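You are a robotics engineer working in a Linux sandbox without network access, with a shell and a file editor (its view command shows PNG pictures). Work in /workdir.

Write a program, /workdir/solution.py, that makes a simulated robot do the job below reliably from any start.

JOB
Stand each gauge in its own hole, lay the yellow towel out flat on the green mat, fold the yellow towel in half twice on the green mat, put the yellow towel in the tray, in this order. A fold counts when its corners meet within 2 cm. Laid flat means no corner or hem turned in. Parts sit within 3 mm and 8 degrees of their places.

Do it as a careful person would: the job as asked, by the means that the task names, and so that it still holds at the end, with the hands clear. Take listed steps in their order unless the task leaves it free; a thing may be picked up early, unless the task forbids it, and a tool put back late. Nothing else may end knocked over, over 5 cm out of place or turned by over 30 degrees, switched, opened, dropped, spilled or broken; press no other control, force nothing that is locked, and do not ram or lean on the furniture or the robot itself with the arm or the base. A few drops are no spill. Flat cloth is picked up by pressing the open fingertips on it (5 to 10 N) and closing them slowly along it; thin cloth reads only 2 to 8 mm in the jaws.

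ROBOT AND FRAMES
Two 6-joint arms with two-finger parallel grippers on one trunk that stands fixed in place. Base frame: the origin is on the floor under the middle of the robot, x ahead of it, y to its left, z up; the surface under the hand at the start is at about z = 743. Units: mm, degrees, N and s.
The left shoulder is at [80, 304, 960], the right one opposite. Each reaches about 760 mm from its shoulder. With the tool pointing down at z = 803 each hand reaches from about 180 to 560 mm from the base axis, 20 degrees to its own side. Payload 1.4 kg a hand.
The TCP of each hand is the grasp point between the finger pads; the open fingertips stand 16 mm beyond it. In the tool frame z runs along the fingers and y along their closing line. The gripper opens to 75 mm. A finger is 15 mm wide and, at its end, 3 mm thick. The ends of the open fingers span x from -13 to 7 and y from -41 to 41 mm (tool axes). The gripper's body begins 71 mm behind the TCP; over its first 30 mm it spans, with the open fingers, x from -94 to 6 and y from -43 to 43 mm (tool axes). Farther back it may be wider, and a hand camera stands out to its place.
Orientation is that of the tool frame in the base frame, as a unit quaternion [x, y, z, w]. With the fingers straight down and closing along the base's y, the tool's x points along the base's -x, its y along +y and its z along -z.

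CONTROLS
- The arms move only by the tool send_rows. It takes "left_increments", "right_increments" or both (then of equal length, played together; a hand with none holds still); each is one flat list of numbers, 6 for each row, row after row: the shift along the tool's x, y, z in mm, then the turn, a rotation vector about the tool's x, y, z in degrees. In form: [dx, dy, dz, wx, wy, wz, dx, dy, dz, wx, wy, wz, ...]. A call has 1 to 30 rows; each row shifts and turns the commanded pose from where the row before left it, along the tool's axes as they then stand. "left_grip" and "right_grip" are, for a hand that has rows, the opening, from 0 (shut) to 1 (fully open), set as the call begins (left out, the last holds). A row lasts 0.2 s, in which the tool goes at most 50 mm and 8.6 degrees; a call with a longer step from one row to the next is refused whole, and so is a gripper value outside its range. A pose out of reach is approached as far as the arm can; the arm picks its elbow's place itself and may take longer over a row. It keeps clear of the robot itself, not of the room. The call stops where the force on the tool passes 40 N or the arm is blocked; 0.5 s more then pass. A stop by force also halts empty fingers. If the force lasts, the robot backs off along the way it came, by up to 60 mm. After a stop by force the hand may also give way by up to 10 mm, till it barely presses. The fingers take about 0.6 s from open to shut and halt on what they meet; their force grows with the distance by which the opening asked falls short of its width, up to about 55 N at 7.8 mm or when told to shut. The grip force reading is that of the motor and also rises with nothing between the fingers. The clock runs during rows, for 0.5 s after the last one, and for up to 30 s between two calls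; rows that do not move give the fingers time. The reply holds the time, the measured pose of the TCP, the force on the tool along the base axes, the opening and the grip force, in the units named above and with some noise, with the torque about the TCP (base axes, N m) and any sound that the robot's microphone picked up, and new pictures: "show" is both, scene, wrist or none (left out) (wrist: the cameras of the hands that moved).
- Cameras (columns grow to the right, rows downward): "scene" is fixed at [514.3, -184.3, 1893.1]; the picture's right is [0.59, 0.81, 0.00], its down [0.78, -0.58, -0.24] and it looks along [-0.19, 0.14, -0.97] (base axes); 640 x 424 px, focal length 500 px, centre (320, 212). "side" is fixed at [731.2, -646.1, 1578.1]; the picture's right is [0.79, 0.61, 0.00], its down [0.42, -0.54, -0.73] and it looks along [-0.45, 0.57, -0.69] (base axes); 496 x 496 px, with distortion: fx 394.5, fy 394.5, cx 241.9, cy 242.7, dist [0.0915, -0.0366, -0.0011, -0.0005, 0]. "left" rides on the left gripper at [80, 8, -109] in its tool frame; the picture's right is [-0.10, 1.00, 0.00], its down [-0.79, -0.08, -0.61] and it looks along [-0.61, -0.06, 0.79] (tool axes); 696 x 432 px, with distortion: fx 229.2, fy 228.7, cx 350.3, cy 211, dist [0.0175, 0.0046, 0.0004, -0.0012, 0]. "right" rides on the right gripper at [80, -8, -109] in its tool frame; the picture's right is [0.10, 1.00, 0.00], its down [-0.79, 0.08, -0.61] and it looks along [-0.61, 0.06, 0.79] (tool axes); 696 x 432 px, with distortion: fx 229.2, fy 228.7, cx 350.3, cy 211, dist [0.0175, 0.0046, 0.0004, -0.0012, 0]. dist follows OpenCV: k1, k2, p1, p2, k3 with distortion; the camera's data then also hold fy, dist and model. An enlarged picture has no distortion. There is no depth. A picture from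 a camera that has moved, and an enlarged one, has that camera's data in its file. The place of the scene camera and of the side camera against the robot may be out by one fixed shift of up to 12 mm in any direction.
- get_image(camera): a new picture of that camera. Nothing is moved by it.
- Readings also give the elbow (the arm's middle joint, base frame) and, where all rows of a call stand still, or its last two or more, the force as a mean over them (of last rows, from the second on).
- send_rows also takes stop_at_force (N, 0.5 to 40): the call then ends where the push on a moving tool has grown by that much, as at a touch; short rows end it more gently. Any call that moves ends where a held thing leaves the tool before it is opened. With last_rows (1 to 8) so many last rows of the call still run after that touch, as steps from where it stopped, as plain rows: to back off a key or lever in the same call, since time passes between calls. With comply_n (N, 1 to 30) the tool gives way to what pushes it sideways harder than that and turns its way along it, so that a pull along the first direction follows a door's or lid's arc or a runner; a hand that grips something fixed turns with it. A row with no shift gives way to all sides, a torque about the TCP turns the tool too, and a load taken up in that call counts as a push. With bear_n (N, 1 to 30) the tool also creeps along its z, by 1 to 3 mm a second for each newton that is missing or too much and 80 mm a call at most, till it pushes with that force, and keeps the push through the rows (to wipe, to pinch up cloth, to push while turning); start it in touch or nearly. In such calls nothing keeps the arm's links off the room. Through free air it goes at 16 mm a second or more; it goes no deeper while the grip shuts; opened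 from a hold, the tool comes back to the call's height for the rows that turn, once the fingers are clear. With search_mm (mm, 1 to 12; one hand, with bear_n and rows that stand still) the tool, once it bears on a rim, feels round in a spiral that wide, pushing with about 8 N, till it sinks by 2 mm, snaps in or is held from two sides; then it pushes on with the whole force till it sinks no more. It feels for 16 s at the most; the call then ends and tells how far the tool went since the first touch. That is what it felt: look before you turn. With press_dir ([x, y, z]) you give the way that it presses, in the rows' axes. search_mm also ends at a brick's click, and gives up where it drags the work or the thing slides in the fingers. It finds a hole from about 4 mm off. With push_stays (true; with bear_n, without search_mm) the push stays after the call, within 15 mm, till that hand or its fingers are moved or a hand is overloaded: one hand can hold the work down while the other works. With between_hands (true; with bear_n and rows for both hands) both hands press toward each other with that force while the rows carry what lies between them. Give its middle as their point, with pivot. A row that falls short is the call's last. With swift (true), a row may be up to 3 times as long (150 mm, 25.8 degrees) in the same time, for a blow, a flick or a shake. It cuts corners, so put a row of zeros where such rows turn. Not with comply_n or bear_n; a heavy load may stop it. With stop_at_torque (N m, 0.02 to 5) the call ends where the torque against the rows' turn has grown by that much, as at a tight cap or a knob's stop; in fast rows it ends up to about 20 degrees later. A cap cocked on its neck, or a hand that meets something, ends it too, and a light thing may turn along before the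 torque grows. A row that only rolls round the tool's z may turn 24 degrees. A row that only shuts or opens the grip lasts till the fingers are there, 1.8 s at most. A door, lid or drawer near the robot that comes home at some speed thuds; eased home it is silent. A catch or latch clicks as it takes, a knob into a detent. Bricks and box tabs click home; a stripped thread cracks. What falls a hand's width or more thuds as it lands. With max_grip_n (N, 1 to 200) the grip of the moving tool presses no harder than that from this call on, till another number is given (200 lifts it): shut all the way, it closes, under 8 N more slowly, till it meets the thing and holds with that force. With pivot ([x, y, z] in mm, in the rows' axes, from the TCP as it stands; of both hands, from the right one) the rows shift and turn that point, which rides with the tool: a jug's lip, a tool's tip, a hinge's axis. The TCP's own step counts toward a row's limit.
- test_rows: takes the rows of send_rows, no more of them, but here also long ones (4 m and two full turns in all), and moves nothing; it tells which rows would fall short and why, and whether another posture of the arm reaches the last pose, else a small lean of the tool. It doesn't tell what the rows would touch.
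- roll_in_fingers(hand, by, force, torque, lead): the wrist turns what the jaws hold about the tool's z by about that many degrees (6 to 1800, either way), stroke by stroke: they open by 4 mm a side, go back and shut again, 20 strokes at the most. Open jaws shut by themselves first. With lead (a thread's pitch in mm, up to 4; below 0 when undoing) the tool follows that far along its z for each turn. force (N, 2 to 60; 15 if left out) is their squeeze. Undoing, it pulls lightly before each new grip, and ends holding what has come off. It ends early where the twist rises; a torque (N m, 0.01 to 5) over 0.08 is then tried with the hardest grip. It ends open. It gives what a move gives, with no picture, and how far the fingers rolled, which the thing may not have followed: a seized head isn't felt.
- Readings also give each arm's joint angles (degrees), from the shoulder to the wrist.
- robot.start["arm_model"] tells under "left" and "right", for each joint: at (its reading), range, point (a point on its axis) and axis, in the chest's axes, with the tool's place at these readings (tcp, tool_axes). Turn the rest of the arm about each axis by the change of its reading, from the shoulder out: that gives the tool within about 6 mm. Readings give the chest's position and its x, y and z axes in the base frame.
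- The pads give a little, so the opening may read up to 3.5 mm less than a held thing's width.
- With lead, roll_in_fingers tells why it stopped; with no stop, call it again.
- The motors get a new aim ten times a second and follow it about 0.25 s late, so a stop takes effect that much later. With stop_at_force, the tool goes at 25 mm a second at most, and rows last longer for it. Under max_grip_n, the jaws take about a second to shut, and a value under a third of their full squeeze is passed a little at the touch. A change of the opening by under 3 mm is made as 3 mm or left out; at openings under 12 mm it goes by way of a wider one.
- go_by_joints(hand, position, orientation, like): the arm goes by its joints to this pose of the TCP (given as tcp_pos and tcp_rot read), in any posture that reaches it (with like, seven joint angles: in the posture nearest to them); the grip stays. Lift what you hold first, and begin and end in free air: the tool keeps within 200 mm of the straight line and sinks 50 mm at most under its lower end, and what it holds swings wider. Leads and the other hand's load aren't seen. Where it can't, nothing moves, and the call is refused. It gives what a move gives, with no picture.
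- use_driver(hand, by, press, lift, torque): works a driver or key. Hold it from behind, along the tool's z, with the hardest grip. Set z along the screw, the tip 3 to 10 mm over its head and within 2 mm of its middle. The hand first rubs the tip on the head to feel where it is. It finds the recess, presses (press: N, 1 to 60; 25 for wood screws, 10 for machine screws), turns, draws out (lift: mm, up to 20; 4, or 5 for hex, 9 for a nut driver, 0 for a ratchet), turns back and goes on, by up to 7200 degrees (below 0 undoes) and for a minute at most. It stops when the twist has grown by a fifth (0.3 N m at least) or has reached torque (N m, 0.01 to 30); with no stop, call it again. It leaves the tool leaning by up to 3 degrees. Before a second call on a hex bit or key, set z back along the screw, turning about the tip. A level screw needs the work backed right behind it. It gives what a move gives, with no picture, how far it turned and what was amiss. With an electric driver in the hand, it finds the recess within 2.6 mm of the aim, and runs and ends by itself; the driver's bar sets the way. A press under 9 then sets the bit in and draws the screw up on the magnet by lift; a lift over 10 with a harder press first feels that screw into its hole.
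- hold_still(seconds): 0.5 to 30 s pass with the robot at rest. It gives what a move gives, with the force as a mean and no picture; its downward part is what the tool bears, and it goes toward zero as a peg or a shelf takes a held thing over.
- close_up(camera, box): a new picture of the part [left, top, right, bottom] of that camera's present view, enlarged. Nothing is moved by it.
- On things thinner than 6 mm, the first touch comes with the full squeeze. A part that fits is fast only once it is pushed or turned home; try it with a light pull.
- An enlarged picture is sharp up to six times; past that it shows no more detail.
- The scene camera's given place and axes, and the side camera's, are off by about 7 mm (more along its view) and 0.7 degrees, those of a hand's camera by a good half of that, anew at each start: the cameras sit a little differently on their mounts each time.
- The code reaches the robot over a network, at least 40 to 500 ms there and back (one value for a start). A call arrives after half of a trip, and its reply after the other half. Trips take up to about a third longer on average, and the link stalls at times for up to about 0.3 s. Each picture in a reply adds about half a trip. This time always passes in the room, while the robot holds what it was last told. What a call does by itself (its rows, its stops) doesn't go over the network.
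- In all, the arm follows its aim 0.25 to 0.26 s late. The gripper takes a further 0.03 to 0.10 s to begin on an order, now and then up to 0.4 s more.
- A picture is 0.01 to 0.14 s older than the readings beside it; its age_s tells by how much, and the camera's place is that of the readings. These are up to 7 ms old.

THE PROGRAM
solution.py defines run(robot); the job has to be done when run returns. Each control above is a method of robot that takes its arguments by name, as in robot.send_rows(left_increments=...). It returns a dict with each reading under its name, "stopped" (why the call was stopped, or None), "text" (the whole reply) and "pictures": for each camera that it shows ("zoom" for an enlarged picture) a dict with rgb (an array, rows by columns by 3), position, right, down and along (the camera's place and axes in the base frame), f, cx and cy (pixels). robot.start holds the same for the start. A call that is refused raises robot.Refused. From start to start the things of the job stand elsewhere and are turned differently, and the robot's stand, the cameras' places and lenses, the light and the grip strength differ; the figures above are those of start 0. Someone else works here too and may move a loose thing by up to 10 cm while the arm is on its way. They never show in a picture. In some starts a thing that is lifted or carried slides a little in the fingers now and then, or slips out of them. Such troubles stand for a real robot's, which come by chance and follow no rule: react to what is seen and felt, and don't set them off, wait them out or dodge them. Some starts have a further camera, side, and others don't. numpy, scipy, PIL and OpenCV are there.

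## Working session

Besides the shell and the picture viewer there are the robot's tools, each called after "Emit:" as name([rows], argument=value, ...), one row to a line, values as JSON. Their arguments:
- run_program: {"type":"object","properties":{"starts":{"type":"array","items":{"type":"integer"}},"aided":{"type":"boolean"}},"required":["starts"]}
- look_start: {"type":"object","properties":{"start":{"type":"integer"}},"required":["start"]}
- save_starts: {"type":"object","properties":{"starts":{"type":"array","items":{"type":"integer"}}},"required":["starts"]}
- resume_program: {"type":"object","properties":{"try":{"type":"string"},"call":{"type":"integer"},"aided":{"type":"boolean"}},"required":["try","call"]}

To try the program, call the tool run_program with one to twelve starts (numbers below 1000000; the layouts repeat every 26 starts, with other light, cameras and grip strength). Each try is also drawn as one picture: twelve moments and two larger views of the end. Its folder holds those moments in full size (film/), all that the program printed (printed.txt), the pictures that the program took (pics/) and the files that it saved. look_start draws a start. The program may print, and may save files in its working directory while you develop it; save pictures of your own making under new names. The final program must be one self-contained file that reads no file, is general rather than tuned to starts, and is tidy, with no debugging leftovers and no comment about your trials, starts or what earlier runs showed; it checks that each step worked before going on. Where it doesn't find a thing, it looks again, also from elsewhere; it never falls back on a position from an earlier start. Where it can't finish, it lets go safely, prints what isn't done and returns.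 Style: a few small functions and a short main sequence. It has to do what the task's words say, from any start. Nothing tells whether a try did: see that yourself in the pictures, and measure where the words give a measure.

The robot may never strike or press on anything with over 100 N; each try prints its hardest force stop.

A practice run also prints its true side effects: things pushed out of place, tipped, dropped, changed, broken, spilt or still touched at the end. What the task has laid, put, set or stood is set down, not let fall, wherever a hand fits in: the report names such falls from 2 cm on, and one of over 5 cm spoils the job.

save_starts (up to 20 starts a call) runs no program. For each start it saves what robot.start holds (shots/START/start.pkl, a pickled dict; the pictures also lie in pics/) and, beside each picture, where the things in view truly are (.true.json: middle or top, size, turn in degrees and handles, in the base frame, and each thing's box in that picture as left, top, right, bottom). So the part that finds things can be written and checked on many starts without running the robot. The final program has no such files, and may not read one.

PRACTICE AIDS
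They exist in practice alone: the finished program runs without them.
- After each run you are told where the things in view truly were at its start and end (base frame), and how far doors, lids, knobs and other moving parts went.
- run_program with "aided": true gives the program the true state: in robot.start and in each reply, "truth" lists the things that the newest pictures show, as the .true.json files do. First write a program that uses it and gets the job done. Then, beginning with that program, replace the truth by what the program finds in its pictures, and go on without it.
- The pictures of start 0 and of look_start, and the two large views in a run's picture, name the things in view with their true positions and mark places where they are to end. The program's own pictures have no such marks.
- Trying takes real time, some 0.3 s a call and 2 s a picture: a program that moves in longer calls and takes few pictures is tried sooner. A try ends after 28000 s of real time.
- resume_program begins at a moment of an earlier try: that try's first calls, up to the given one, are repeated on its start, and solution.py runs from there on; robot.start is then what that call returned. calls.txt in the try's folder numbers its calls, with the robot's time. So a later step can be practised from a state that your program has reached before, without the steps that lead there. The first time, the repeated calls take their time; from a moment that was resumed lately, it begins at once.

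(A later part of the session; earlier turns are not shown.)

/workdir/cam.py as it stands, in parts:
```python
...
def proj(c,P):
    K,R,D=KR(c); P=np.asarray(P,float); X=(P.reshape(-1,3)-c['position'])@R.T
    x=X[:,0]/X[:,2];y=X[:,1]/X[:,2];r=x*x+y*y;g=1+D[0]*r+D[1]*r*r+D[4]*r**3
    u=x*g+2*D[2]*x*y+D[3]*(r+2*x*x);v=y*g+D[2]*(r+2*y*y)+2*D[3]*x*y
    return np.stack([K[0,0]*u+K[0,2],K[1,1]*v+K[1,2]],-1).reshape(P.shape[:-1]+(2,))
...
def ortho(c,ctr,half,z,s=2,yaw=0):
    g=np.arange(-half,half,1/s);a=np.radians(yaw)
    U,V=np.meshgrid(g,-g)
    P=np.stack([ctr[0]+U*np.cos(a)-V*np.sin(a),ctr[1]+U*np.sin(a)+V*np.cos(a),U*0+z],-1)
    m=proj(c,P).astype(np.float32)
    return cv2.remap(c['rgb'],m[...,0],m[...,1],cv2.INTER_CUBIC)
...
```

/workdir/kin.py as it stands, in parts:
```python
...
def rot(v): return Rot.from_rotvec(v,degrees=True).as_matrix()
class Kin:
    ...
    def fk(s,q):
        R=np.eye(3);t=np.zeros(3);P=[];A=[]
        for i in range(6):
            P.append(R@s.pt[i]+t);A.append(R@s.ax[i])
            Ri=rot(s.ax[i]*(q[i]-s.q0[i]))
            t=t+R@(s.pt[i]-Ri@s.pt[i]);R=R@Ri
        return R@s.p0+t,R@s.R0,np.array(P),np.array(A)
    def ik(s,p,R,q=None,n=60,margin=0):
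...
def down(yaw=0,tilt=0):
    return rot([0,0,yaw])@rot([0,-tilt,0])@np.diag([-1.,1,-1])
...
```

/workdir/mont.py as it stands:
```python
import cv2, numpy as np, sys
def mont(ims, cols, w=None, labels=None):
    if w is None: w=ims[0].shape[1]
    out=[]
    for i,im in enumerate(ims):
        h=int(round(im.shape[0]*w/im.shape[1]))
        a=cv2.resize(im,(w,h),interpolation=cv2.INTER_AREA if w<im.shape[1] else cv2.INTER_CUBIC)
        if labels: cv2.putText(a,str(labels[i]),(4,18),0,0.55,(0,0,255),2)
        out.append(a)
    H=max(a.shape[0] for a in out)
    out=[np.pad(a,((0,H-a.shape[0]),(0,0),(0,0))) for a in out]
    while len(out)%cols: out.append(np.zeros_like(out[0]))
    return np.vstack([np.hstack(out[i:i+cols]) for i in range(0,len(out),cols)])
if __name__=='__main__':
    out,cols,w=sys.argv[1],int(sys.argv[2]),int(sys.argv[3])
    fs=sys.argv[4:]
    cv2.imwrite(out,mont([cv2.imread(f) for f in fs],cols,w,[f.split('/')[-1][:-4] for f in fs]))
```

```bash
cd /workdir; grep wall runs/*/printed.txt; cat runs/*_start1/printed.txt
```

```text
runs/004_start0/printed.txt:wall 1798188694.6422136
runs/004_start0/printed.txt:wall 1798188768.4072645
runs/004_start1/printed.txt:wall 1798188696.0520627
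runs/004_start1/printed.txt:wall 1798188767.772651
runs/004_start2/printed.txt:wall 1798188695.5139966
runs/004_start2/printed.txt:wall 1798188765.3637433
runs/004_start5/printed.txt:wall 1798188700.5365322
runs/004_start5/printed.txt:wall 1798188771.8381898
wall 1798188696.0520627
left [367. 305. 950.] [-8.2 -0.7  1.7] [0.2 1.1 0.6] [-8.9, -0.5, -2.4] [-0.7, 16.8, 0.0, 91.9, 72.4, 90.2, -0.1] None 1.6 4.8
left [407. 385. 920.] [ 5.  -0.7  6.1] [ 0.3 -0.6  0. ] [-4.0, -1.7, 0.6] [-11.9, 20.0, 0.0, 92.2, 59.6, 83.5, -41.5] None 3.7 8.1
left [407. 225. 920.] [ 5.6  0.  -9.3] [-1.2 -0.6 -1.3] [-0.4, 1.2, -2.2] [10.0, 20.2, 0.0, 95.6, 55.6, 95.1, 38.5] None 6.5 11.7
left [447. 305. 900.] [-5.5  2.3 -3.4] [1.5 2.6 1.7] [10.0, -0.2, 0.3] [-0.4, 19.7, 0.0, 100.1, 42.8, 91.9, 0.7] None 8.3 15.5
left [507. 305. 900.] [-0.7 -3.3 -0.3] [-0.7  0.  -0.5] [10.1, -0.9, -0.4] [-0.6, 16.5, 0.0, 111.0, 12.6, 88.8, -0.4] None 10.1 18.6
left [547. 305. 920.] [ 1.3 -2.4  1.6] [-0.2 -0.2 -0.4] [9.1, 0.0, 0.0] [-0.6, 16.2, 0.0, 115.6, -7.1, 89.0, -0.4] None 11.6 21.9
left [507. 385. 900.] [ 0.7  4.  14.4] [ 0.9 -3.2  0.5] [-9.0, -5.3, -1.1] [-19.2, 24.3, 0.0, 95.0, 33.8, 56.6, -51.3] None 13.9 24.9
left [507. 225. 900.] [-2.2  0.1  0.9] [-1.3  0.1 -1.4] [-9.4, 5.3, -1.7] [16.8, 25.2, 0.0, 95.7, 33.7, 120.7, 48.5] None 17.0 28.0
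left [447. 435. 900.] [-0.7 -6.2  3.2] [ 0.1 -0.6  1.3] [-9.8, -3.4, -1.2] [-16.4, 30.8, 0.0, 81.7, 67.9, 80.0, -95.1] None 21.3 33.7
left [417. 175. 900.] [ -4.3   4.8 -12. ] [-0.2  2.  -1.2] [-0.9, 1.5, -3.3] [16.3, 26.1, 0.0, 92.4, 64.2, 99.2, 95.1] None 26.4 39.9
left [317. 305. 900.] [ 0.4 -0.7  4.5] [1.6 0.6 1.3] [7.7, -1.2, 0.2] [-0.2, 9.3, 0.0, 112.0, 59.2, 91.5, 1.1] None 29.5 44.3
left [ 267.  305. 1000.] [5.  2.4 7.2] [-0.3 -3.4  0.3] [1.0, -2.1, 2.8] [-2.5, -24.8, 0.0, 118.2, 63.3, 88.9, -2.0] None 31.2 46.9
left [367. 305. 950.] [-11.1  -3.3 -10.9] [-1.3  1.5 -1.3] [-7.3, 1.0, -3.8] [-0.8, 16.9, 0.0, 94.8, 69.9, 88.7, -2.1] None 32.9 49.3
(2, 0, 0) [355.9, 301.7, 939.2] [-0.8, 16.9, 0.0, 94.8, 69.9, 88.7, -2.1] [-2.8, 0.7, -1.1] 34.0 50.1
(2, 0, 0) [355.9, 301.6, 939.3] [-0.7, 16.8, 0.0, 94.8, 69.9, 88.7, -2.1] [-1.3, 1.3, -1.0] 35.0 51.0
(2, 0, 0) [355.9, 301.6, 939.3] [-0.7, 16.8, 0.0, 94.8, 69.9, 88.7, -2.1] [2.4, 1.2, -0.5] 36.0 51.8
(-2, 0, 0) [355.9, 301.7, 939.3] [-0.7, 16.8, 0.0, 94.8, 69.9, 88.7, -2.1] [0.1, 0.5, -0.4] 37.1 52.7
(-2, 0, 0) [355.9, 301.6, 939.3] [-0.7, 16.8, 0.0, 94.7, 69.9, 88.7, -2.1] [-3.3, 0.2, -1.3] 38.1 53.6
(-2, 0, 0) [356.0, 301.5, 939.3] [-0.7, 16.9, 0.0, 94.7, 70.0, 88.7, -2.1] [-6.7, 0.8, -2.6] 39.1 54.9
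(0, 2, 0) [356.1, 301.9, 939.4] [-0.8, 16.9, 0.0, 94.7, 70.0, 88.7, -2.1] [-5.6, -0.6, -2.9] 40.2 55.8
(0, 2, 0) [356.1, 303.1, 939.2] [-1.0, 16.9, 0.0, 94.7, 70.0, 88.8, -2.1] [-6.2, -0.4, -3.3] 41.2 56.5
(0, 2, 0) [356.2, 303.5, 939.3] [-1.1, 16.9, 0.0, 94.7, 70.0, 88.8, -2.2] [-5.1, -0.9, -2.0] 42.2 57.2
(0, -2, 0) [356.3, 303.5, 939.3] [-1.0, 16.9, 0.0, 94.6, 70.0, 88.8, -2.2] [-5.8, -0.5, -1.4] 43.3 57.9
(0, -2, 0) [356.4, 302.6, 939.4] [-0.9, 16.9, 0.0, 94.6, 70.0, 88.8, -2.1] [-6.6, 0.2, -2.9] 44.3 59.1
(0, -2, 0) [356.6, 302.0, 939.5] [-0.7, 16.9, 0.0, 94.6, 70.0, 88.8, -2.1] [-5.3, 1.1, -1.7] 45.4 59.8
(0, 0, 2) [356.8, 301.9, 939.5] [-0.7, 16.9, 0.0, 94.6, 69.9, 88.8, -2.1] [-4.2, 0.1, -1.8] 46.4 60.7
(0, 0, 2) [357.0, 301.9, 939.4] [-0.7, 16.9, 0.0, 94.6, 69.9, 88.8, -2.1] [-3.2, 1.1, -0.8] 47.4 61.6
(0, 0, 2) [357.4, 301.6, 939.3] [-0.7, 16.9, 0.0, 94.6, 69.8, 88.8, -2.1] [-2.7, 0.9, 1.0] 48.5 62.5
(0, 0, -2) [357.2, 301.6, 939.3] [-0.7, 16.9, 0.0, 94.6, 69.9, 88.8, -2.1] [-4.1, 0.5, -0.5] 49.5 63.9
(0, 0, -2) [357.0, 301.6, 939.5] [-0.7, 16.9, 0.0, 94.5, 70.0, 88.8, -2.1] [-5.0, 0.1, -2.0] 50.5 64.9
(0, 0, -2) [356.9, 301.6, 939.6] [-0.7, 16.9, 0.0, 94.5, 70.0, 88.8, -2.1] [-4.9, 0.7, -1.8] 51.5 65.9
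[357.1, 301.5, 939.7] [-0.7, 16.9, 0.0, 94.5, 70.0, 88.8, -2.0] [-5.8, 1.5, -2.0] 53.7 67.5
[357.2, 301.5, 939.8] [-0.7, 17.0, 0.0, 94.4, 70.0, 88.8, -2.0] [-5.1, -0.1, -1.6] 55.8 69.8
[357.3, 301.5, 939.8] [-0.7, 17.0, 0.0, 94.4, 70.0, 88.8, -2.0] [-4.2, 0.4, -2.0] 57.9 71.7
wall 1798188767.772651
```

```bash
cd /workdir; python3 mont.py v/a.png 4 500 runs/004_start1/pics/0*_left.png
```

```text
(no output)
```

View /workdir/v/a.png

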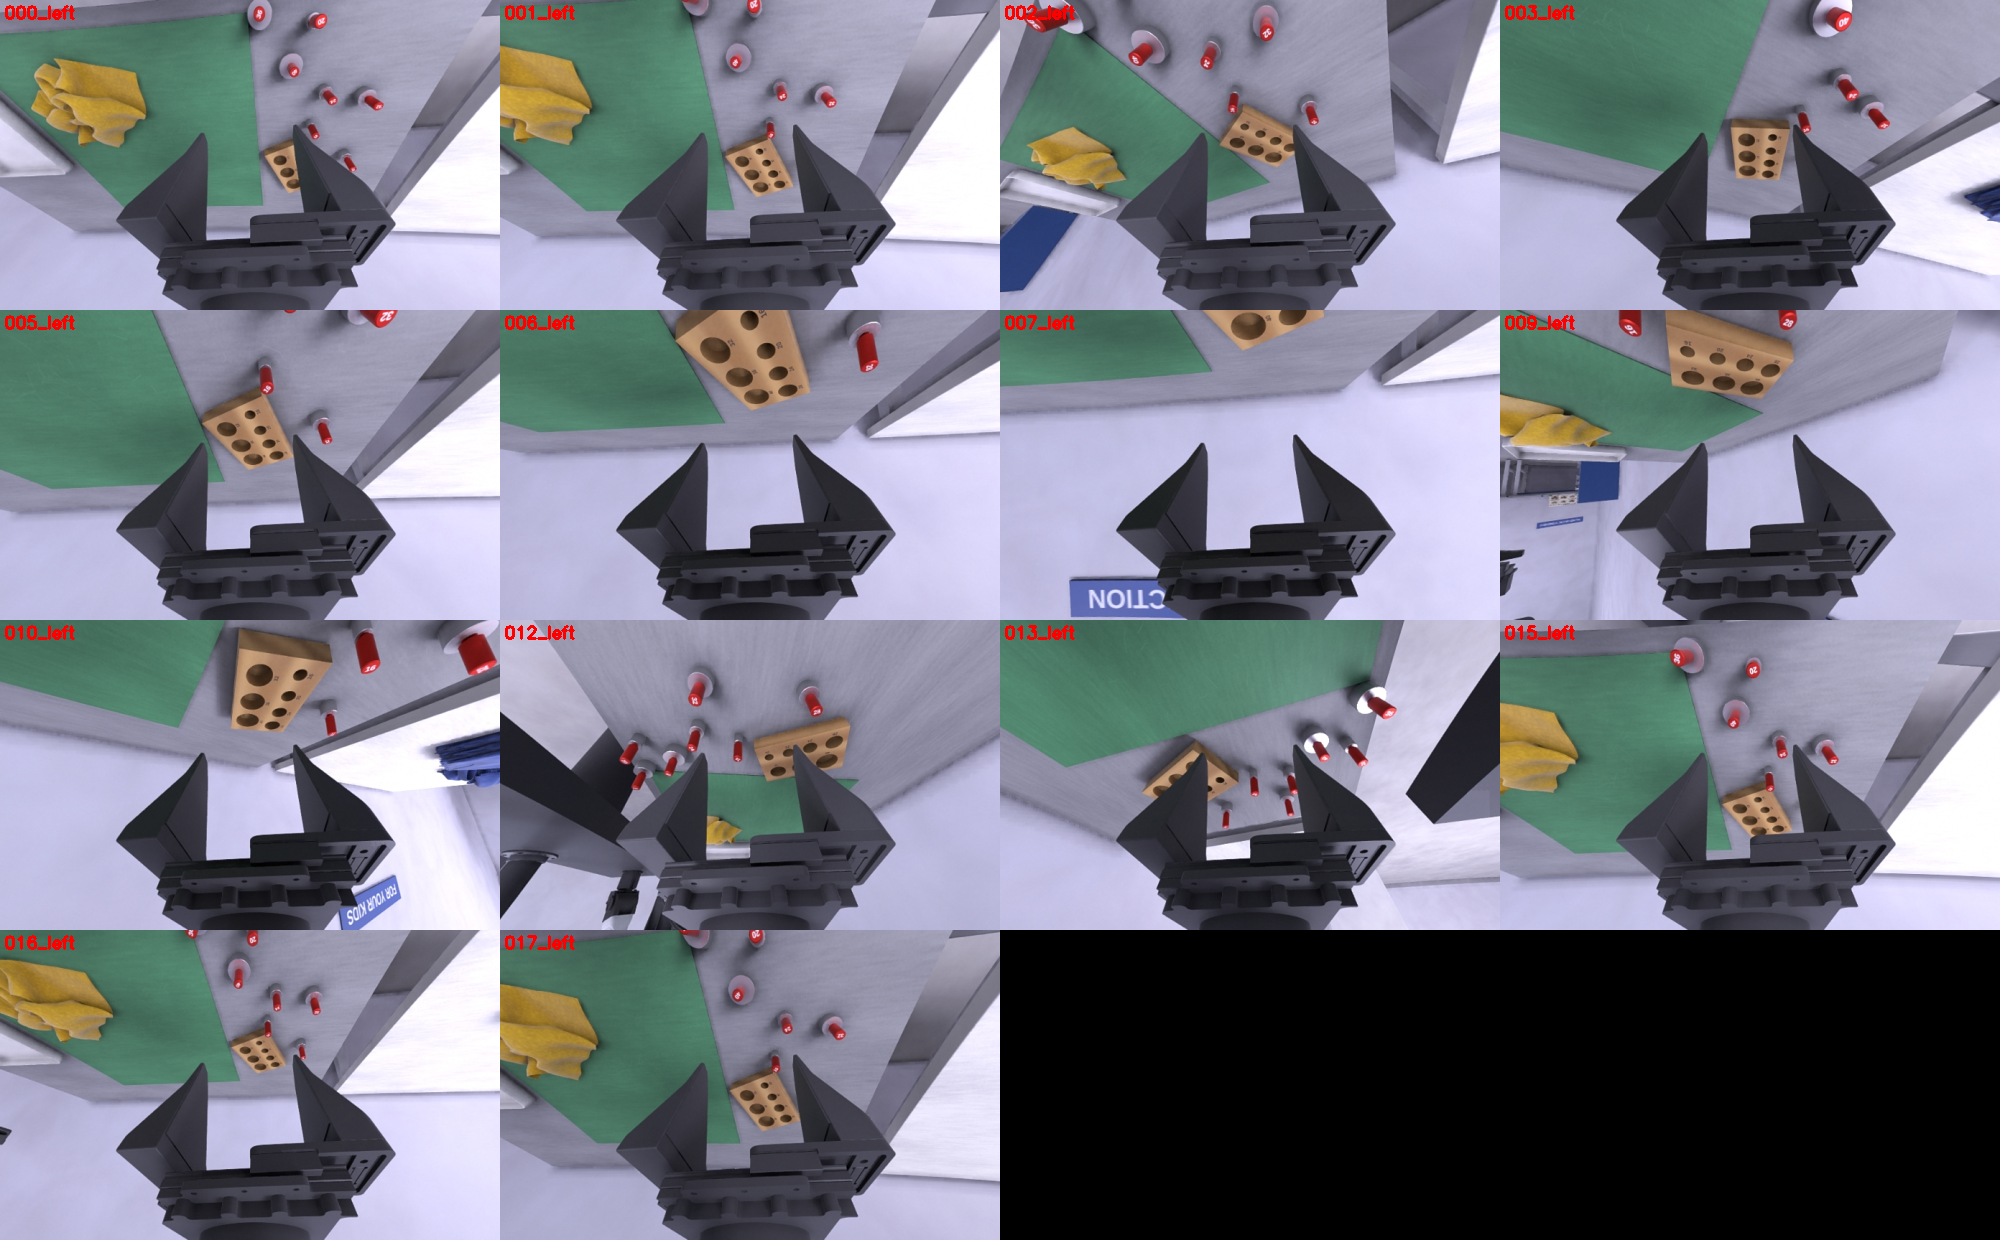

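```bash
cd /workdir; cat > t2.py <<'E'
from cam import *
from kin import *
from scipy.optimize import least_squares
from scipy.ndimage import map_coordinates
import sys
H={40:(-48,25),36:(2,25),32:(50,25),28:(-58,-24),24:(-17,-24),20:(22,-24),16:(59,-24)}
def moved(c,x):
    d=dict(c);R=rot(x[3:]);d['position']=c['position']+x[:3]
    for k in('right','down','along'):d[k]=R@c[k]
    return d
def model(T):
    b=T['oak block'];Rb=rot([0,0,b['yaw']]);P=[];N=[];C=[]
    for d,h in H.items():
        for a in np.arange(0,6.28,0.2):
            n=np.array([np.cos(a),np.sin(a),0]);P.append(Rb@(np.r_[h,15]+n*(d+1)/2)+b['centre']);N.append(Rb@-n);C.append(0)
    for k in range(4):
        Rk=rot([0,0,90*k]);a,bb=(80,53) if k%2==0 else (53,80)
        for s in np.arange(-bb+4,bb-3,5):
            P.append(Rb@(Rk@[a,s,15])+b['centre']);N.append(Rb@Rk@[1,0,0]);C.append(1)
        for s in np.arange(-250,251,10):
            P.append(Rk@[260,s,-1]+T['green mat']['top']);N.append(Rk@[1,0,0]);C.append(2)
    return np.array(P),np.array(N),np.array(C)
def masks(c):
    g=cv2.GaussianBlur(c['rgb'].astype(np.float32),(0,0),0.7);r,gg,b=g.transpose(2,0,1);s=g.sum(2)+10
    oak=((r-b)/s>0.06)&((r-gg)/s<0.2)&((gg-b)/s<0.2)&((gg-b)/s>0.02)&(r>gg)
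    return g,oak,(gg-(r+b)/2)/s
def coarse(c,T):
    b=T['oak block'];g,oak,gr=masks(c)
    d=dict(c);d['rgb']=(g[...,0]*oak).astype(np.float32)
    o=ortho(d,b['centre'],170,770,0.5,b['yaw']);o=np.clip(o,0,None);o=(o>0.72*np.percentile(o[o>20],90)).astype(np.float32) if (o>20).sum()>50 else o
    t=np.full((65,92),-0.5,np.float32);t[6:59,6:86]=1
    for dd,h in H.items():cv2.circle(t,(int(46+h[0]/2),int(32-h[1]/2)),int(dd/4),-1,-1)
    best=[]
    for a in range(-8,9,2):
      for sc in (0.85,0.92,1,1.08,1.16):
        tt=cv2.warpAffine(t,cv2.getRotationMatrix2D((46,32),a,sc)+[[0,0,10],[0,0,10]],(112,85))
        m=cv2.matchTemplate(o,tt,cv2.TM_CCORR);_,v,_,l=cv2.minMaxLoc(m);best.append((v/sc,a,sc,l))
    v,a,sc,l=max(best);off=rot([0,0,b['yaw']])@[(l[0]+56-85)*2,-(l[1]+42-85)*2,0]
    Rb=rot([0,0,b['yaw']]);Q=np.array([[x,y,15] for x in(-70,0,70) for y in(-45,45)])
    uv=proj(c,(Q*[sc,sc,1])@(rot([0,0,a])@Rb).T+b['centre']+off);W=Q@Rb.T+b['centre']
    return least_squares(lambda x:np.r_[(proj(moved(c,x),W)-uv).ravel()/2,x[:3]/8,x[3:]/4],np.zeros(6)).x
def fit(c,T):
    P,N,C=model(T);g,oak,gr=masks(c);x=coarse(c,T)
    ch=[np.log(g.sum(2)+20),np.log(g[...,0]+20)*2-np.log(g[...,2]+20),gr*4]
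    for rng in(5,4,3,2,2):
        cc=moved(c,x);u=proj(cc,P);Tn=np.cross(N,[0,0,1]);t=proj(cc,P+Tn*.1)-u;n=np.c_[t[:,1],-t[:,0]];n/=np.linalg.norm(n,axis=1)[:,None]
        n*=np.sign(((proj(cc,P+N*.1)-u)*n).sum(1))[:,None]
        s=np.arange(-rng-1,rng+1.01,0.25)[None,:]*np.where(C==2,3 if rng>2 else 1.5,1)[:,None];S=u[:,None]+s[...,None]*n[:,None]
        V=np.zeros(s.shape)
        for k in range(3):V[C==k]=map_coordinates(ch[k],[S[C==k,:,1],S[C==k,:,0]],order=1,cval=np.nan)
        D=V[:,:-6]-V[:,6:];ok=~np.isnan(D).any(1)&((P-cc['position'])@cc['along']>30);D=np.nan_to_num(D);j=D.argmax(1);i=np.arange(len(P))
        w=np.clip(D-0.6*D[i,j][:,None],0,None)*(np.abs(np.arange(D.shape[1])-j[:,None])<6);e=(w*s[:,3:-3]).sum(1)/(w.sum(1)+1e-9)
        E=u+e[:,None]*n;I=np.clip(np.round(E-2*n).astype(int),0,[695,431]);O=np.clip(np.round(E+2*n).astype(int),0,[695,431])
        ok&=(D[i,j]>0.1)&np.where(C==2,g.sum(2)[O[:,1],O[:,0]]>230,oak[I[:,1],I[:,0]]&((C==1)|oak[O[:,1],O[:,0]]))
        f=lambda x:np.r_[((proj(moved(c,x),P[ok])-E[ok])*n[ok]).sum(1),x[:3]/50,x[3:]/20]
        r=least_squares(f,x,loss='cauchy',f_scale=0.5);x=r.x
    res=np.abs(r.fun[:-6]);return x,[(int(((res<0.7)&(C[ok]==k)).sum()),int((C[ok]==k).sum())) for k in range(3)]
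if __name__=='__main__':
  out={}
  for st in (0,1,2,5):
    start,LOG=pickle.load(open(f'runs/004_start{st}/log.pkl','rb'));T={t['name']:t for t in start['truth']}
    for h,p,R,r in LOG:
        c=r['pictures']['left'];x,q=fit(c,T);tp=np.array(r['left_tcp_pos']);Rt=Rot.from_quat(r['left_tcp_rot']).as_matrix()
        dt=rot(x[3:])@(tp-c['position'])+c['position']+x[:3]-tp
        print(st,np.round(tp),'cam',np.round(x[:3],1),'rot',np.round(x[3:],1),'tool',np.round(Rt.T@x[3:],1),'tcp',np.round(dt,1),np.round(Rt.T@dt,1),q)
        out.setdefault(st,[]).append((r['left_joint angles'],r['left_wrist_force'],r['left_ft_torque'],x,dt,q,tp,Rt))
  pickle.dump(out,open('cal.pkl','wb'))
E
python3 t2.py
```

```text
0 [342. 362. 952.] cam [-12.9  -1.2   1. ] rot [-2.  -1.8  2.6] tool [ 2.  -1.8 -2.6] tcp [-9.1 -1.3  3.8] [ 9.1 -1.3 -3.6] [(205, 224), (73, 102), (100, 100)]
0 [384. 437. 919.] cam [-15.4   3.9  -0.7] rot [-2.  -1.8  2.4] tool [ 0.5 -2.6 -2.5] tcp [-10.1   4.1   3.9] [10.1 -1.2 -5.6] [(205, 224), (69, 83), (78, 87)]
0 [399. 282. 916.] cam [-8.  -5.4  1.1] rot [-2.5 -1.4  2.2] tool [ 2.5 -0.2 -2.7] tcp [-7.  -6.   1.9] [ 8.6 -2.  -3.3] [(214, 224), (102, 102), (65, 65)]
0 [423. 364. 904.] cam [-12.5  -2.3  -1.3] rot [-2.4 -1.5  1.8] tool [ 1.8 -1.4 -2.5] tcp [-10.4  -2.1   1.8] [ 9.2 -1.7 -5.2] [(217, 224), (74, 102), (76, 76)]
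0 [488. 359. 897.] cam [-11.8  -1.2  -3.9] rot [-2.6 -1.3  0.7] tool [ 1.6 -1.3 -2.2] tcp [-11.   -1.2  -0.4] [ 8.7 -1.3 -6.6] [(221, 224), (77, 95), (70, 70)]
0 [528. 362. 918.] cam [-11.6  -0.8  -5.5] rot [-2.5 -1.2 -0.1] tool [ 1.5 -1.2 -1.9] tcp [-11.6  -1.   -2.2] [ 8.6 -1.  -8.2] [(96, 96), (40, 46), (52, 52)]
0 [488. 441. 911.] cam [-11.9   5.8  -5.6] rot [-2.6 -1.3  1.4] tool [-0.2 -2.6 -1.9] tcp [-9.   7.1  0.7] [ 8.1 -0.2 -8.2] [(206, 224), (66, 79), (99, 106)]
0 [485. 278. 903.] cam [-6.4 -6.9 -1.6] rot [-2.9 -1.4  1. ] tool [ 1.8  0.6 -2.8] tcp [-6.9 -6.7 -2.7] [ 9.1 -1.  -3.9] [(209, 224), (102, 102), (44, 44)]
0 [428. 487. 904.] cam [-10.7  13.1  -3. ] rot [-2.2 -2.2  2.7] tool [-2.2 -2.6 -2.4] tcp [-2.5 10.4  1.4] [10.3 -0.3 -3.3] [(166, 183), (73, 75), (57, 66)]
0 [396. 233. 888.] cam [ 3.3 -7.6  6.1] rot [-2.3 -1.2  2.6] tool [ 1.2  2.1 -2.8] tcp [  1.2 -10.5   2.9] [ 9.4 -3.2 -4.5] [(112, 125), (78, 78), (60, 60)]
0 [299. 365. 905.] cam [-11.6  -3.1  -0.6] rot [-1.9 -2.1  2.5] tool [ 1.9 -1.9 -2.6] tcp [-7.6 -3.1  2.5] [ 7.6 -2.8 -2.7] [(210, 224), (74, 102), (73, 73)]
0 [ 243.  363. 1000.] cam [-12.5  -2.6  -2.6] rot [-2.2 -2.2  1.9] tool [ 1.5 -2.2 -2.5] tcp [-9.4 -1.7  2.1] [ 8.1 -1.7 -5.2] [(205, 224), (71, 100), (112, 113)]
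0 [345. 355. 950.] cam [-12.1  -0.6  -0.1] rot [-2.3 -2.   2.7] tool [ 2.2 -2.1 -2.7] tcp [-7.7 -0.9  3.4] [ 7.6 -1.2 -3.4] [(201, 224), (73, 102), (97, 97)]
1 [359. 304. 952.] cam [ 2.9  5.2 -3.8] rot [-2.8 -0.2  1. ] tool [ 2.8 -0.2 -1. ] tcp [ 3.5  1.1 -3. ] [-3.6  1.   2.9] [(196, 224), (70, 101), (107, 108)]
1 [412. 384. 926.] cam [ 3.7  1.4 -5.6] rot [-2.9 -0.5  0.4] tool [ 2.1 -1.9 -0.9] tcp [ 5.  -2.6 -1.9] [-5.2  0.2  2.9] [(214, 215), (61, 68), (134, 144)]
1 [413. 225. 911.] cam [ 4.1  8.3 -3.5] rot [-2.6  0.1  0.6] tool [ 2.1  1.3 -1. ] tcp [ 3.6  5.  -5.3] [-4.6  2.8  6.1] [(182, 224), (102, 102), (61, 61)]
1 [442. 307. 897.] cam [ 4.6  4.8 -3.4] rot [-2.7  0.1  0.2] tool [ 2.5  0.2 -1. ] tcp [ 4.4  1.3 -3.4] [-3.2  1.1  4.6] [(212, 224), (71, 91), (81, 81)]
1 [506. 302. 900.] cam [ 5.2  4.4 -1.2] rot [-2.2  0.3 -0.8] tool [ 2.2  0.3 -0.8] tcp [ 4.9  1.2 -1.5] [-2.8  1.3  4.2] [(210, 214), (61, 74), (79, 79)]
1 [548. 303. 922.] cam [4.5 6.3 0.1] rot [-1.8  0.4 -1.7] tool [ 2.4  0.4 -0.5] tcp [ 4.2  2.3 -0.5] [-1.9  2.4  3.7] [(51, 51), (35, 35), (62, 62)]
1 [508. 389. 914.] cam [ 4.3 -0.5 -2.2] rot [-2.8 -0.6 -0.2] tool [ 1.4 -2.2 -1.1] tcp [ 4.2 -2.1  3.1] [-5.4  1.2  0.8] [(223, 224), (68, 71), (110, 118)]
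1 [505. 225. 901.] cam [ 2.9  9.5 -0.5] rot [-2.1  0.6 -0.3] tool [ 1.1  1.8 -0.6] tcp [ 2.8  7.6 -4.5] [-2.6  4.3  7.8] [(185, 222), (79, 102), (44, 44)]
1 [446. 429. 903.] cam [ 0.2 -1.8 -8.4] rot [-3.2 -0.8  1. ] tool [-0.4 -3.3 -1. ] tcp [ 3.3 -6.7 -2.7] [-6.6  1.9  3.9] [(175, 182), (55, 60), (46, 62)]
1 [413. 180. 888.] cam [ 3.7 10.8  2.1] rot [-2.6  0.9  1.2] tool [-0.5  2.8 -1.1] tcp [ 0.1  6.8 -2.5] [-6.2  1.1  3.6] [(47, 73), (71, 71), (61, 61)]
1 [317. 304. 904.] cam [ 3.7  4.3 -4. ] rot [-2.7 -0.2  0.9] tool [ 2.7 -0.1 -0.9] tcp [ 4.2  0.3 -3.5] [-4.2  0.1  3.4] [(195, 217), (51, 81), (117, 119)]
1 [ 272.  307. 1007.] cam [ 4.4  3.5 -3.4] rot [-2.6 -0.5 -0.3] tool [ 2.5 -0.5 -0.8] tcp [ 5.  -0.2 -1.9] [-3.9 -0.2  3.7] [(195, 222), (72, 93), (120, 121)]
1 [356. 302. 939.] cam [ 4.1  6.  -4.5] rot [-3.  -0.6  1.1] tool [ 3.  -0.7 -1. ] tcp [ 5.5  1.8 -3. ] [-5.5  2.   2.9] [(197, 224), (70, 97), (113, 113)]
2 [371. 369. 950.] cam [-1.7  0.2  3.2] rot [ 0.4  1.5 -1.7] tool [-0.5  1.5  1.7] tcp [-4.8 -1.3  1.2] [ 4.8 -1.2 -1.1] [(202, 219), (72, 102), (74, 74)]
2 [424. 445. 924.] cam [-1.2  0.4  2.4] rot [ 0.7  1.7 -1.7] tool [0.5 1.8 1.6] tcp [-5.7 -0.7 -0.6] [ 4.6 -3.5 -0.2] [(205, 207), (62, 65), (64, 68)]
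2 [430. 293. 911.] cam [-3.3 -1.5  0.4] rot [ 0.8  1.4 -1.6] tool [-1.1  0.9  1.8] tcp [-4.6 -2.7 -1.3] [ 5.5 -0.2  0.4] [(189, 208), (102, 102), (59, 59)]
2 [455. 368. 902.] cam [-3.8 -1.9  1. ] rot [ 1.1  1.8 -1.4] tool [-0.6  1.8  1.7] tcp [-6.3 -3.1 -2.6] [ 6.9 -3.   0.3] [(207, 215), (71, 101), (80, 80)]
2 [522. 367. 900.] cam [-4.9 -1.2 -2.1] rot [ 1.4  1.9 -1. ] tool [-0.4  1.9  1.6] tcp [-6.3 -2.6 -6.6] [ 9.1 -2.6  1.1] [(214, 215), (70, 84), (60, 60)]
2 [561. 370. 916.] cam [-4.6 -1.1 -4.5] rot [ 1.6  1.9 -0.7] tool [-0.3  1.9  1.7] tcp [-4.8 -2.8 -9.3] [10.3 -3.   1.5] [(110, 110), (44, 53), (41, 41)]
2 [523. 449. 917.] cam [-2.2  0.8 -2.6] rot [ 1.2  1.3 -1. ] tool [0.7 1.7 0.9] tcp [-4.4 -0.5 -6.6] [ 6.7 -3.4  2.6] [(221, 224), (71, 71), (117, 121)]
2 [517. 290. 901.] cam [-5.  -0.8 -2.6] rot [ 1.4  1.7 -1.3] tool [-0.8  0.5  2.4] tcp [-4.4 -2.4 -4.1] [6.4 0.9 0. ] [(180, 220), (79, 102), (22, 22)]
2 [460. 492. 904.] cam [ 2.6  0.1 -1. ] rot [ 0.6  0.8 -1.6] tool [0.9 0.7 1.5] tcp [-1.5  0.6 -2.1] [ 1.3 -1.3  1.9] [(176, 177), (60, 60), (28, 28)]
2 [432. 245. 886.] cam [-1.  -5.1 -2.5] rot [ 0.7  0.7 -1.9] tool [-0.5 -0.6  2. ] tcp [ 1.  -4.7 -1.6] [ 4.6 -2.   0.8] [(71, 75), (73, 77), (26, 26)]
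2 [328. 369. 907.] cam [-0.4 -0.2  2.5] rot [ 0.5  1.4 -1.9] tool [-0.5  1.3  2. ] tcp [-3.3 -1.9  0.5] [ 3.3 -1.8 -0.6] [(175, 214), (53, 89), (69, 69)]
2 [ 284.  372. 1008.] cam [-3.1  0.5 -0.2] rot [ 0.8  1.5 -1.5] tool [-0.2  1.4  1.7] tcp [-5.2 -1.5 -3.2] [ 6.  -1.5  1. ] [(199, 223), (71, 101), (109, 109)]
2 [371. 364. 940.] cam [-0.9  1.7  1.7] rot [ 0.3  1.  -1.8] tool [-0.3  1.1  1.8] tcp [-3.3 -0.2  0.3] [ 3.3 -0.3 -0.2] [(177, 207), (73, 101), (74, 74)]
5 [403. 343. 952.] cam [ 0.1 -1.1 -3.3] rot [-2.3 -1.4  3.6] tool [ 2.4 -1.4 -3.5] tcp [ 3.2 -0.5 -1.1] [-3.2 -0.6  1. ] [(154, 224), (69, 73), (73, 73)]
5 [453. 424. 924.] cam [-3.7 -1.5 -5. ] rot [-2.7 -1.3  3.4] tool [ 1.2 -2.5 -3.6] tcp [ 1.5 -1.  -0.5] [-1.7 -0.1  0.8] [(172, 224), (60, 69), (71, 75)]
5 [458. 266. 909.] cam [ 5.7  1.8 -4.4] rot [-2.7 -1.5  3.1] tool [ 2.5 -0.1 -3.6] tcp [ 6.2  2.2 -3.8] [-5.8 -0.9  4.8] [(103, 224), (81, 102), (62, 62)]
5 [487. 347. 902.] cam [ 1.  -0.5 -1.6] rot [-3.1 -1.1  2.6] tool [ 2.1 -1.  -3.5] tcp [2.6 0.5 0.8] [-2.7  0.4  0.1] [(160, 224), (70, 74), (75, 75)]
5 [553. 344. 900.] cam [ 1.1 -0.3  0. ] rot [-3.6 -0.8  1.2] tool [ 2.  -0.8 -3.2] tcp [1.7 0.4 2.3] [-2.8  0.4 -0.7] [(170, 218), (63, 65), (66, 66)]
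5 [592. 345. 919.] cam [1.6 0.6 1.1] rot [-3.7 -0.6 -0.1] tool [ 2.2 -0.7 -3. ] tcp [1.6 0.7 3.2] [-3.5  0.8 -0.6] [(36, 50), (33, 33), (42, 42)]
5 [548. 422. 914.] cam [-2.2 -1.7 -1.1] rot [-3.5 -0.4  1.8] tool [ 0.6 -2.5 -3. ] tcp [ 0.8 -0.   5.1] [-3.8  0.6 -3.3] [(200, 224), (69, 71), (110, 112)]
5 [550. 265. 900.] cam [4.2 2.6 0.5] rot [-3.3 -1.9  1.3] tool [ 2.1  0.5 -3.4] tcp [ 3.7  3.  -0.2] [-3.5  0.1  3.2] [(122, 224), (101, 102), (33, 33)]
5 [488. 469. 904.] cam [-8.6  1.2 -6.1] rot [-2.5 -1.3  3.5] tool [-1.3 -2.7 -3.3] tcp [-0.5 -1.8 -1.4] [-1.4 -0.9  1.6] [(127, 171), (56, 60), (81, 81)]
5 [460. 219. 885.] cam [6.8 7.9 1.1] rot [-2.1 -1.4  3.3] tool [ 1.2  1.8 -3.5] tcp [ 3.7  5.8 -1.7] [-6.1 -2.5  2.7] [(40, 89), (69, 73), (57, 57)]
5 [359. 345. 906.] cam [ 0.4 -1.3 -3.6] rot [-2.3 -1.5  3.6] tool [ 2.3 -1.4 -3.6] tcp [ 3.4 -0.4 -1.4] [-3.3 -0.5  1.4] [(144, 224), (66, 73), (56, 56)]
5 [ 315.  347. 1007.] cam [-0.2 -1.2 -1.1] rot [-3.  -1.7  2.4] tool [ 1.9 -1.7 -3.4] tcp [2.2 0.1 2.8] [-3.   0.1 -1.8] [(148, 224), (70, 73), (109, 110)]
5 [401. 341. 942.] cam [-0.5  0.3 -4.5] rot [-2.5 -1.6  3.7] tool [ 2.5 -1.8 -3.6] tcp [ 3.5  0.8 -1.6] [-3.5  0.9  1.5] [(156, 224), (66, 74), (82, 83)]/workdir/t2.py:53: RuntimeWarning: invalid value encountered in cast
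  E=u+e[:,None]*n;I=np.clip(np.round(E-2*n).astype(int),0,[695,431]);O=np.clip(np.round(E+2*n).astype(int),0,[695,431])
```

```bash
cd /workdir; sed -n '1,/^if __name__/p' kin.py | head -n -1 > solution.py; cat >> solution.py <<'E'
import time
def rows(p0,R0,p1,R1,n):
    w=Rot.from_matrix(R0.T@R1).as_rotvec(degrees=True)/n;out=[];R=R0
    for i in range(n):
        out+=list(R.T@(p1-p0)/n)+list(w);R=R@rot(w)
    return [float(x) for x in out]
def run(robot):
    np.set_printoptions(precision=2,suppress=True,linewidth=200)
    k=Kin(robot.start,'left');LOG=[]
    rng=np.random.default_rng(1)
    def meas(r):
        p=np.array(r['left_tcp_pos']);R=Rot.from_quat(r['left_tcp_rot']).as_matrix();q=np.array(r['left_joint angles'])[[0,1,3,4,5,6]]
        return q,k.fk(q)[0]-p
    for p,R in [(np.array([400,300,900.]),down(0,10)),(np.array([680,280,880.]),down(0,45))]:
        r=robot.go_by_joints(hand='left',position=list(p),orientation=list(Rot.from_matrix(R).as_quat()))
        qc,e=k.ik(p,R);q,d=meas(r);print('gbj',r['time'],e,qc,q-qc,d,r['left_wrist_force'],r['left_ft_torque'])
        r=robot.hold_still(seconds=1);q,d=meas(r);print('hold',r['time'],q-qc,d)
        s=np.array([1,1,-1,1,1,1.])
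        for dq in [s*4,s*0,s*1,-s*1,-s*1,-s*1,-s*1,-s*4,s*0,s*0,s*1,s*1,s*1,s*1]+[rng.normal(0,2,6) for i in range(5)]:
            qc=qc+dq;p1,R1=k.fk(qc)[:2]
            r=robot.send_rows(left_increments=rows(p,R,p1,R1,2)+[0]*6);p,R=p1,R1
            q,d=meas(r);print(r['time'],dq,q-qc,d,r['left_wrist_force'],r['left_ft_torque']);LOG.append((qc,r))
        for rep in range(2):
            inc=[];qq=qc+rng.normal(0,1,6);qc=qq
            for j,a in enumerate(np.linspace(1,0,12)):
                p1,R1=k.fk(qq+(-1)**j*a*s*[.8,1.2,1.2,2.5,2.5,2.5])[:2];inc+=rows(p,R,p1,R1,1);p,R=p1,R1
            r=robot.send_rows(left_increments=inc);q,d=meas(r);print('dither',r['time'],q-qc,r['left_wrist_force'],r['left_ft_torque'])
        r=robot.go_by_joints(hand='left',position=list(p),orientation=list(Rot.from_matrix(R).as_quat()));q,d=meas(r);print('gbj',r['time'],q-qc)
    from PIL import Image
    for cam in('scene','side'):
        c=robot.start['pictures'][cam];X=np.array([c['right'],c['down'],c['along']])@(p+R@[20,0,-80]-c['position']);u=X[:2]/X[2]*c['f']+[c['cx'],c['cy']]
        try: robot.close_up(camera=cam,box=[int(u[0]-70),int(u[1]-60),int(u[0]+70),int(u[1]+60)])
        except robot.Refused as e: print(e)
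    p=np.array([450,100,900.]);R=down(0,45)
    r=robot.go_by_joints(hand='left',position=list(p),orientation=list(Rot.from_matrix(R).as_quat()))
    r=robot.go_by_joints(hand='right',position=[400,-200,900],orientation=list(Rot.from_matrix(down(90,45)).as_quat()))
    robot.get_image(camera='right')
    robot.close_up(camera='right',box=[150,100,550,400])
    robot.close_up(camera='left',box=[200,150,500,432])
    robot.close_up(camera='left',box=[280,150,430,250])
    for cam in('scene','side'):
        c=robot.start['pictures'][cam];X=np.array([c['right'],c['down'],c['along']])@(p+R@[20,0,-80]-c['position']);u=X[:2]/X[2]*c['f']+[c['cx'],c['cy']]
        try: robot.close_up(camera=cam,box=[int(u[0]-70),int(u[1]-60),int(u[0]+70),int(u[1]+60)])
        except robot.Refused as e: print(e)
E
```

```text
(no output)
```

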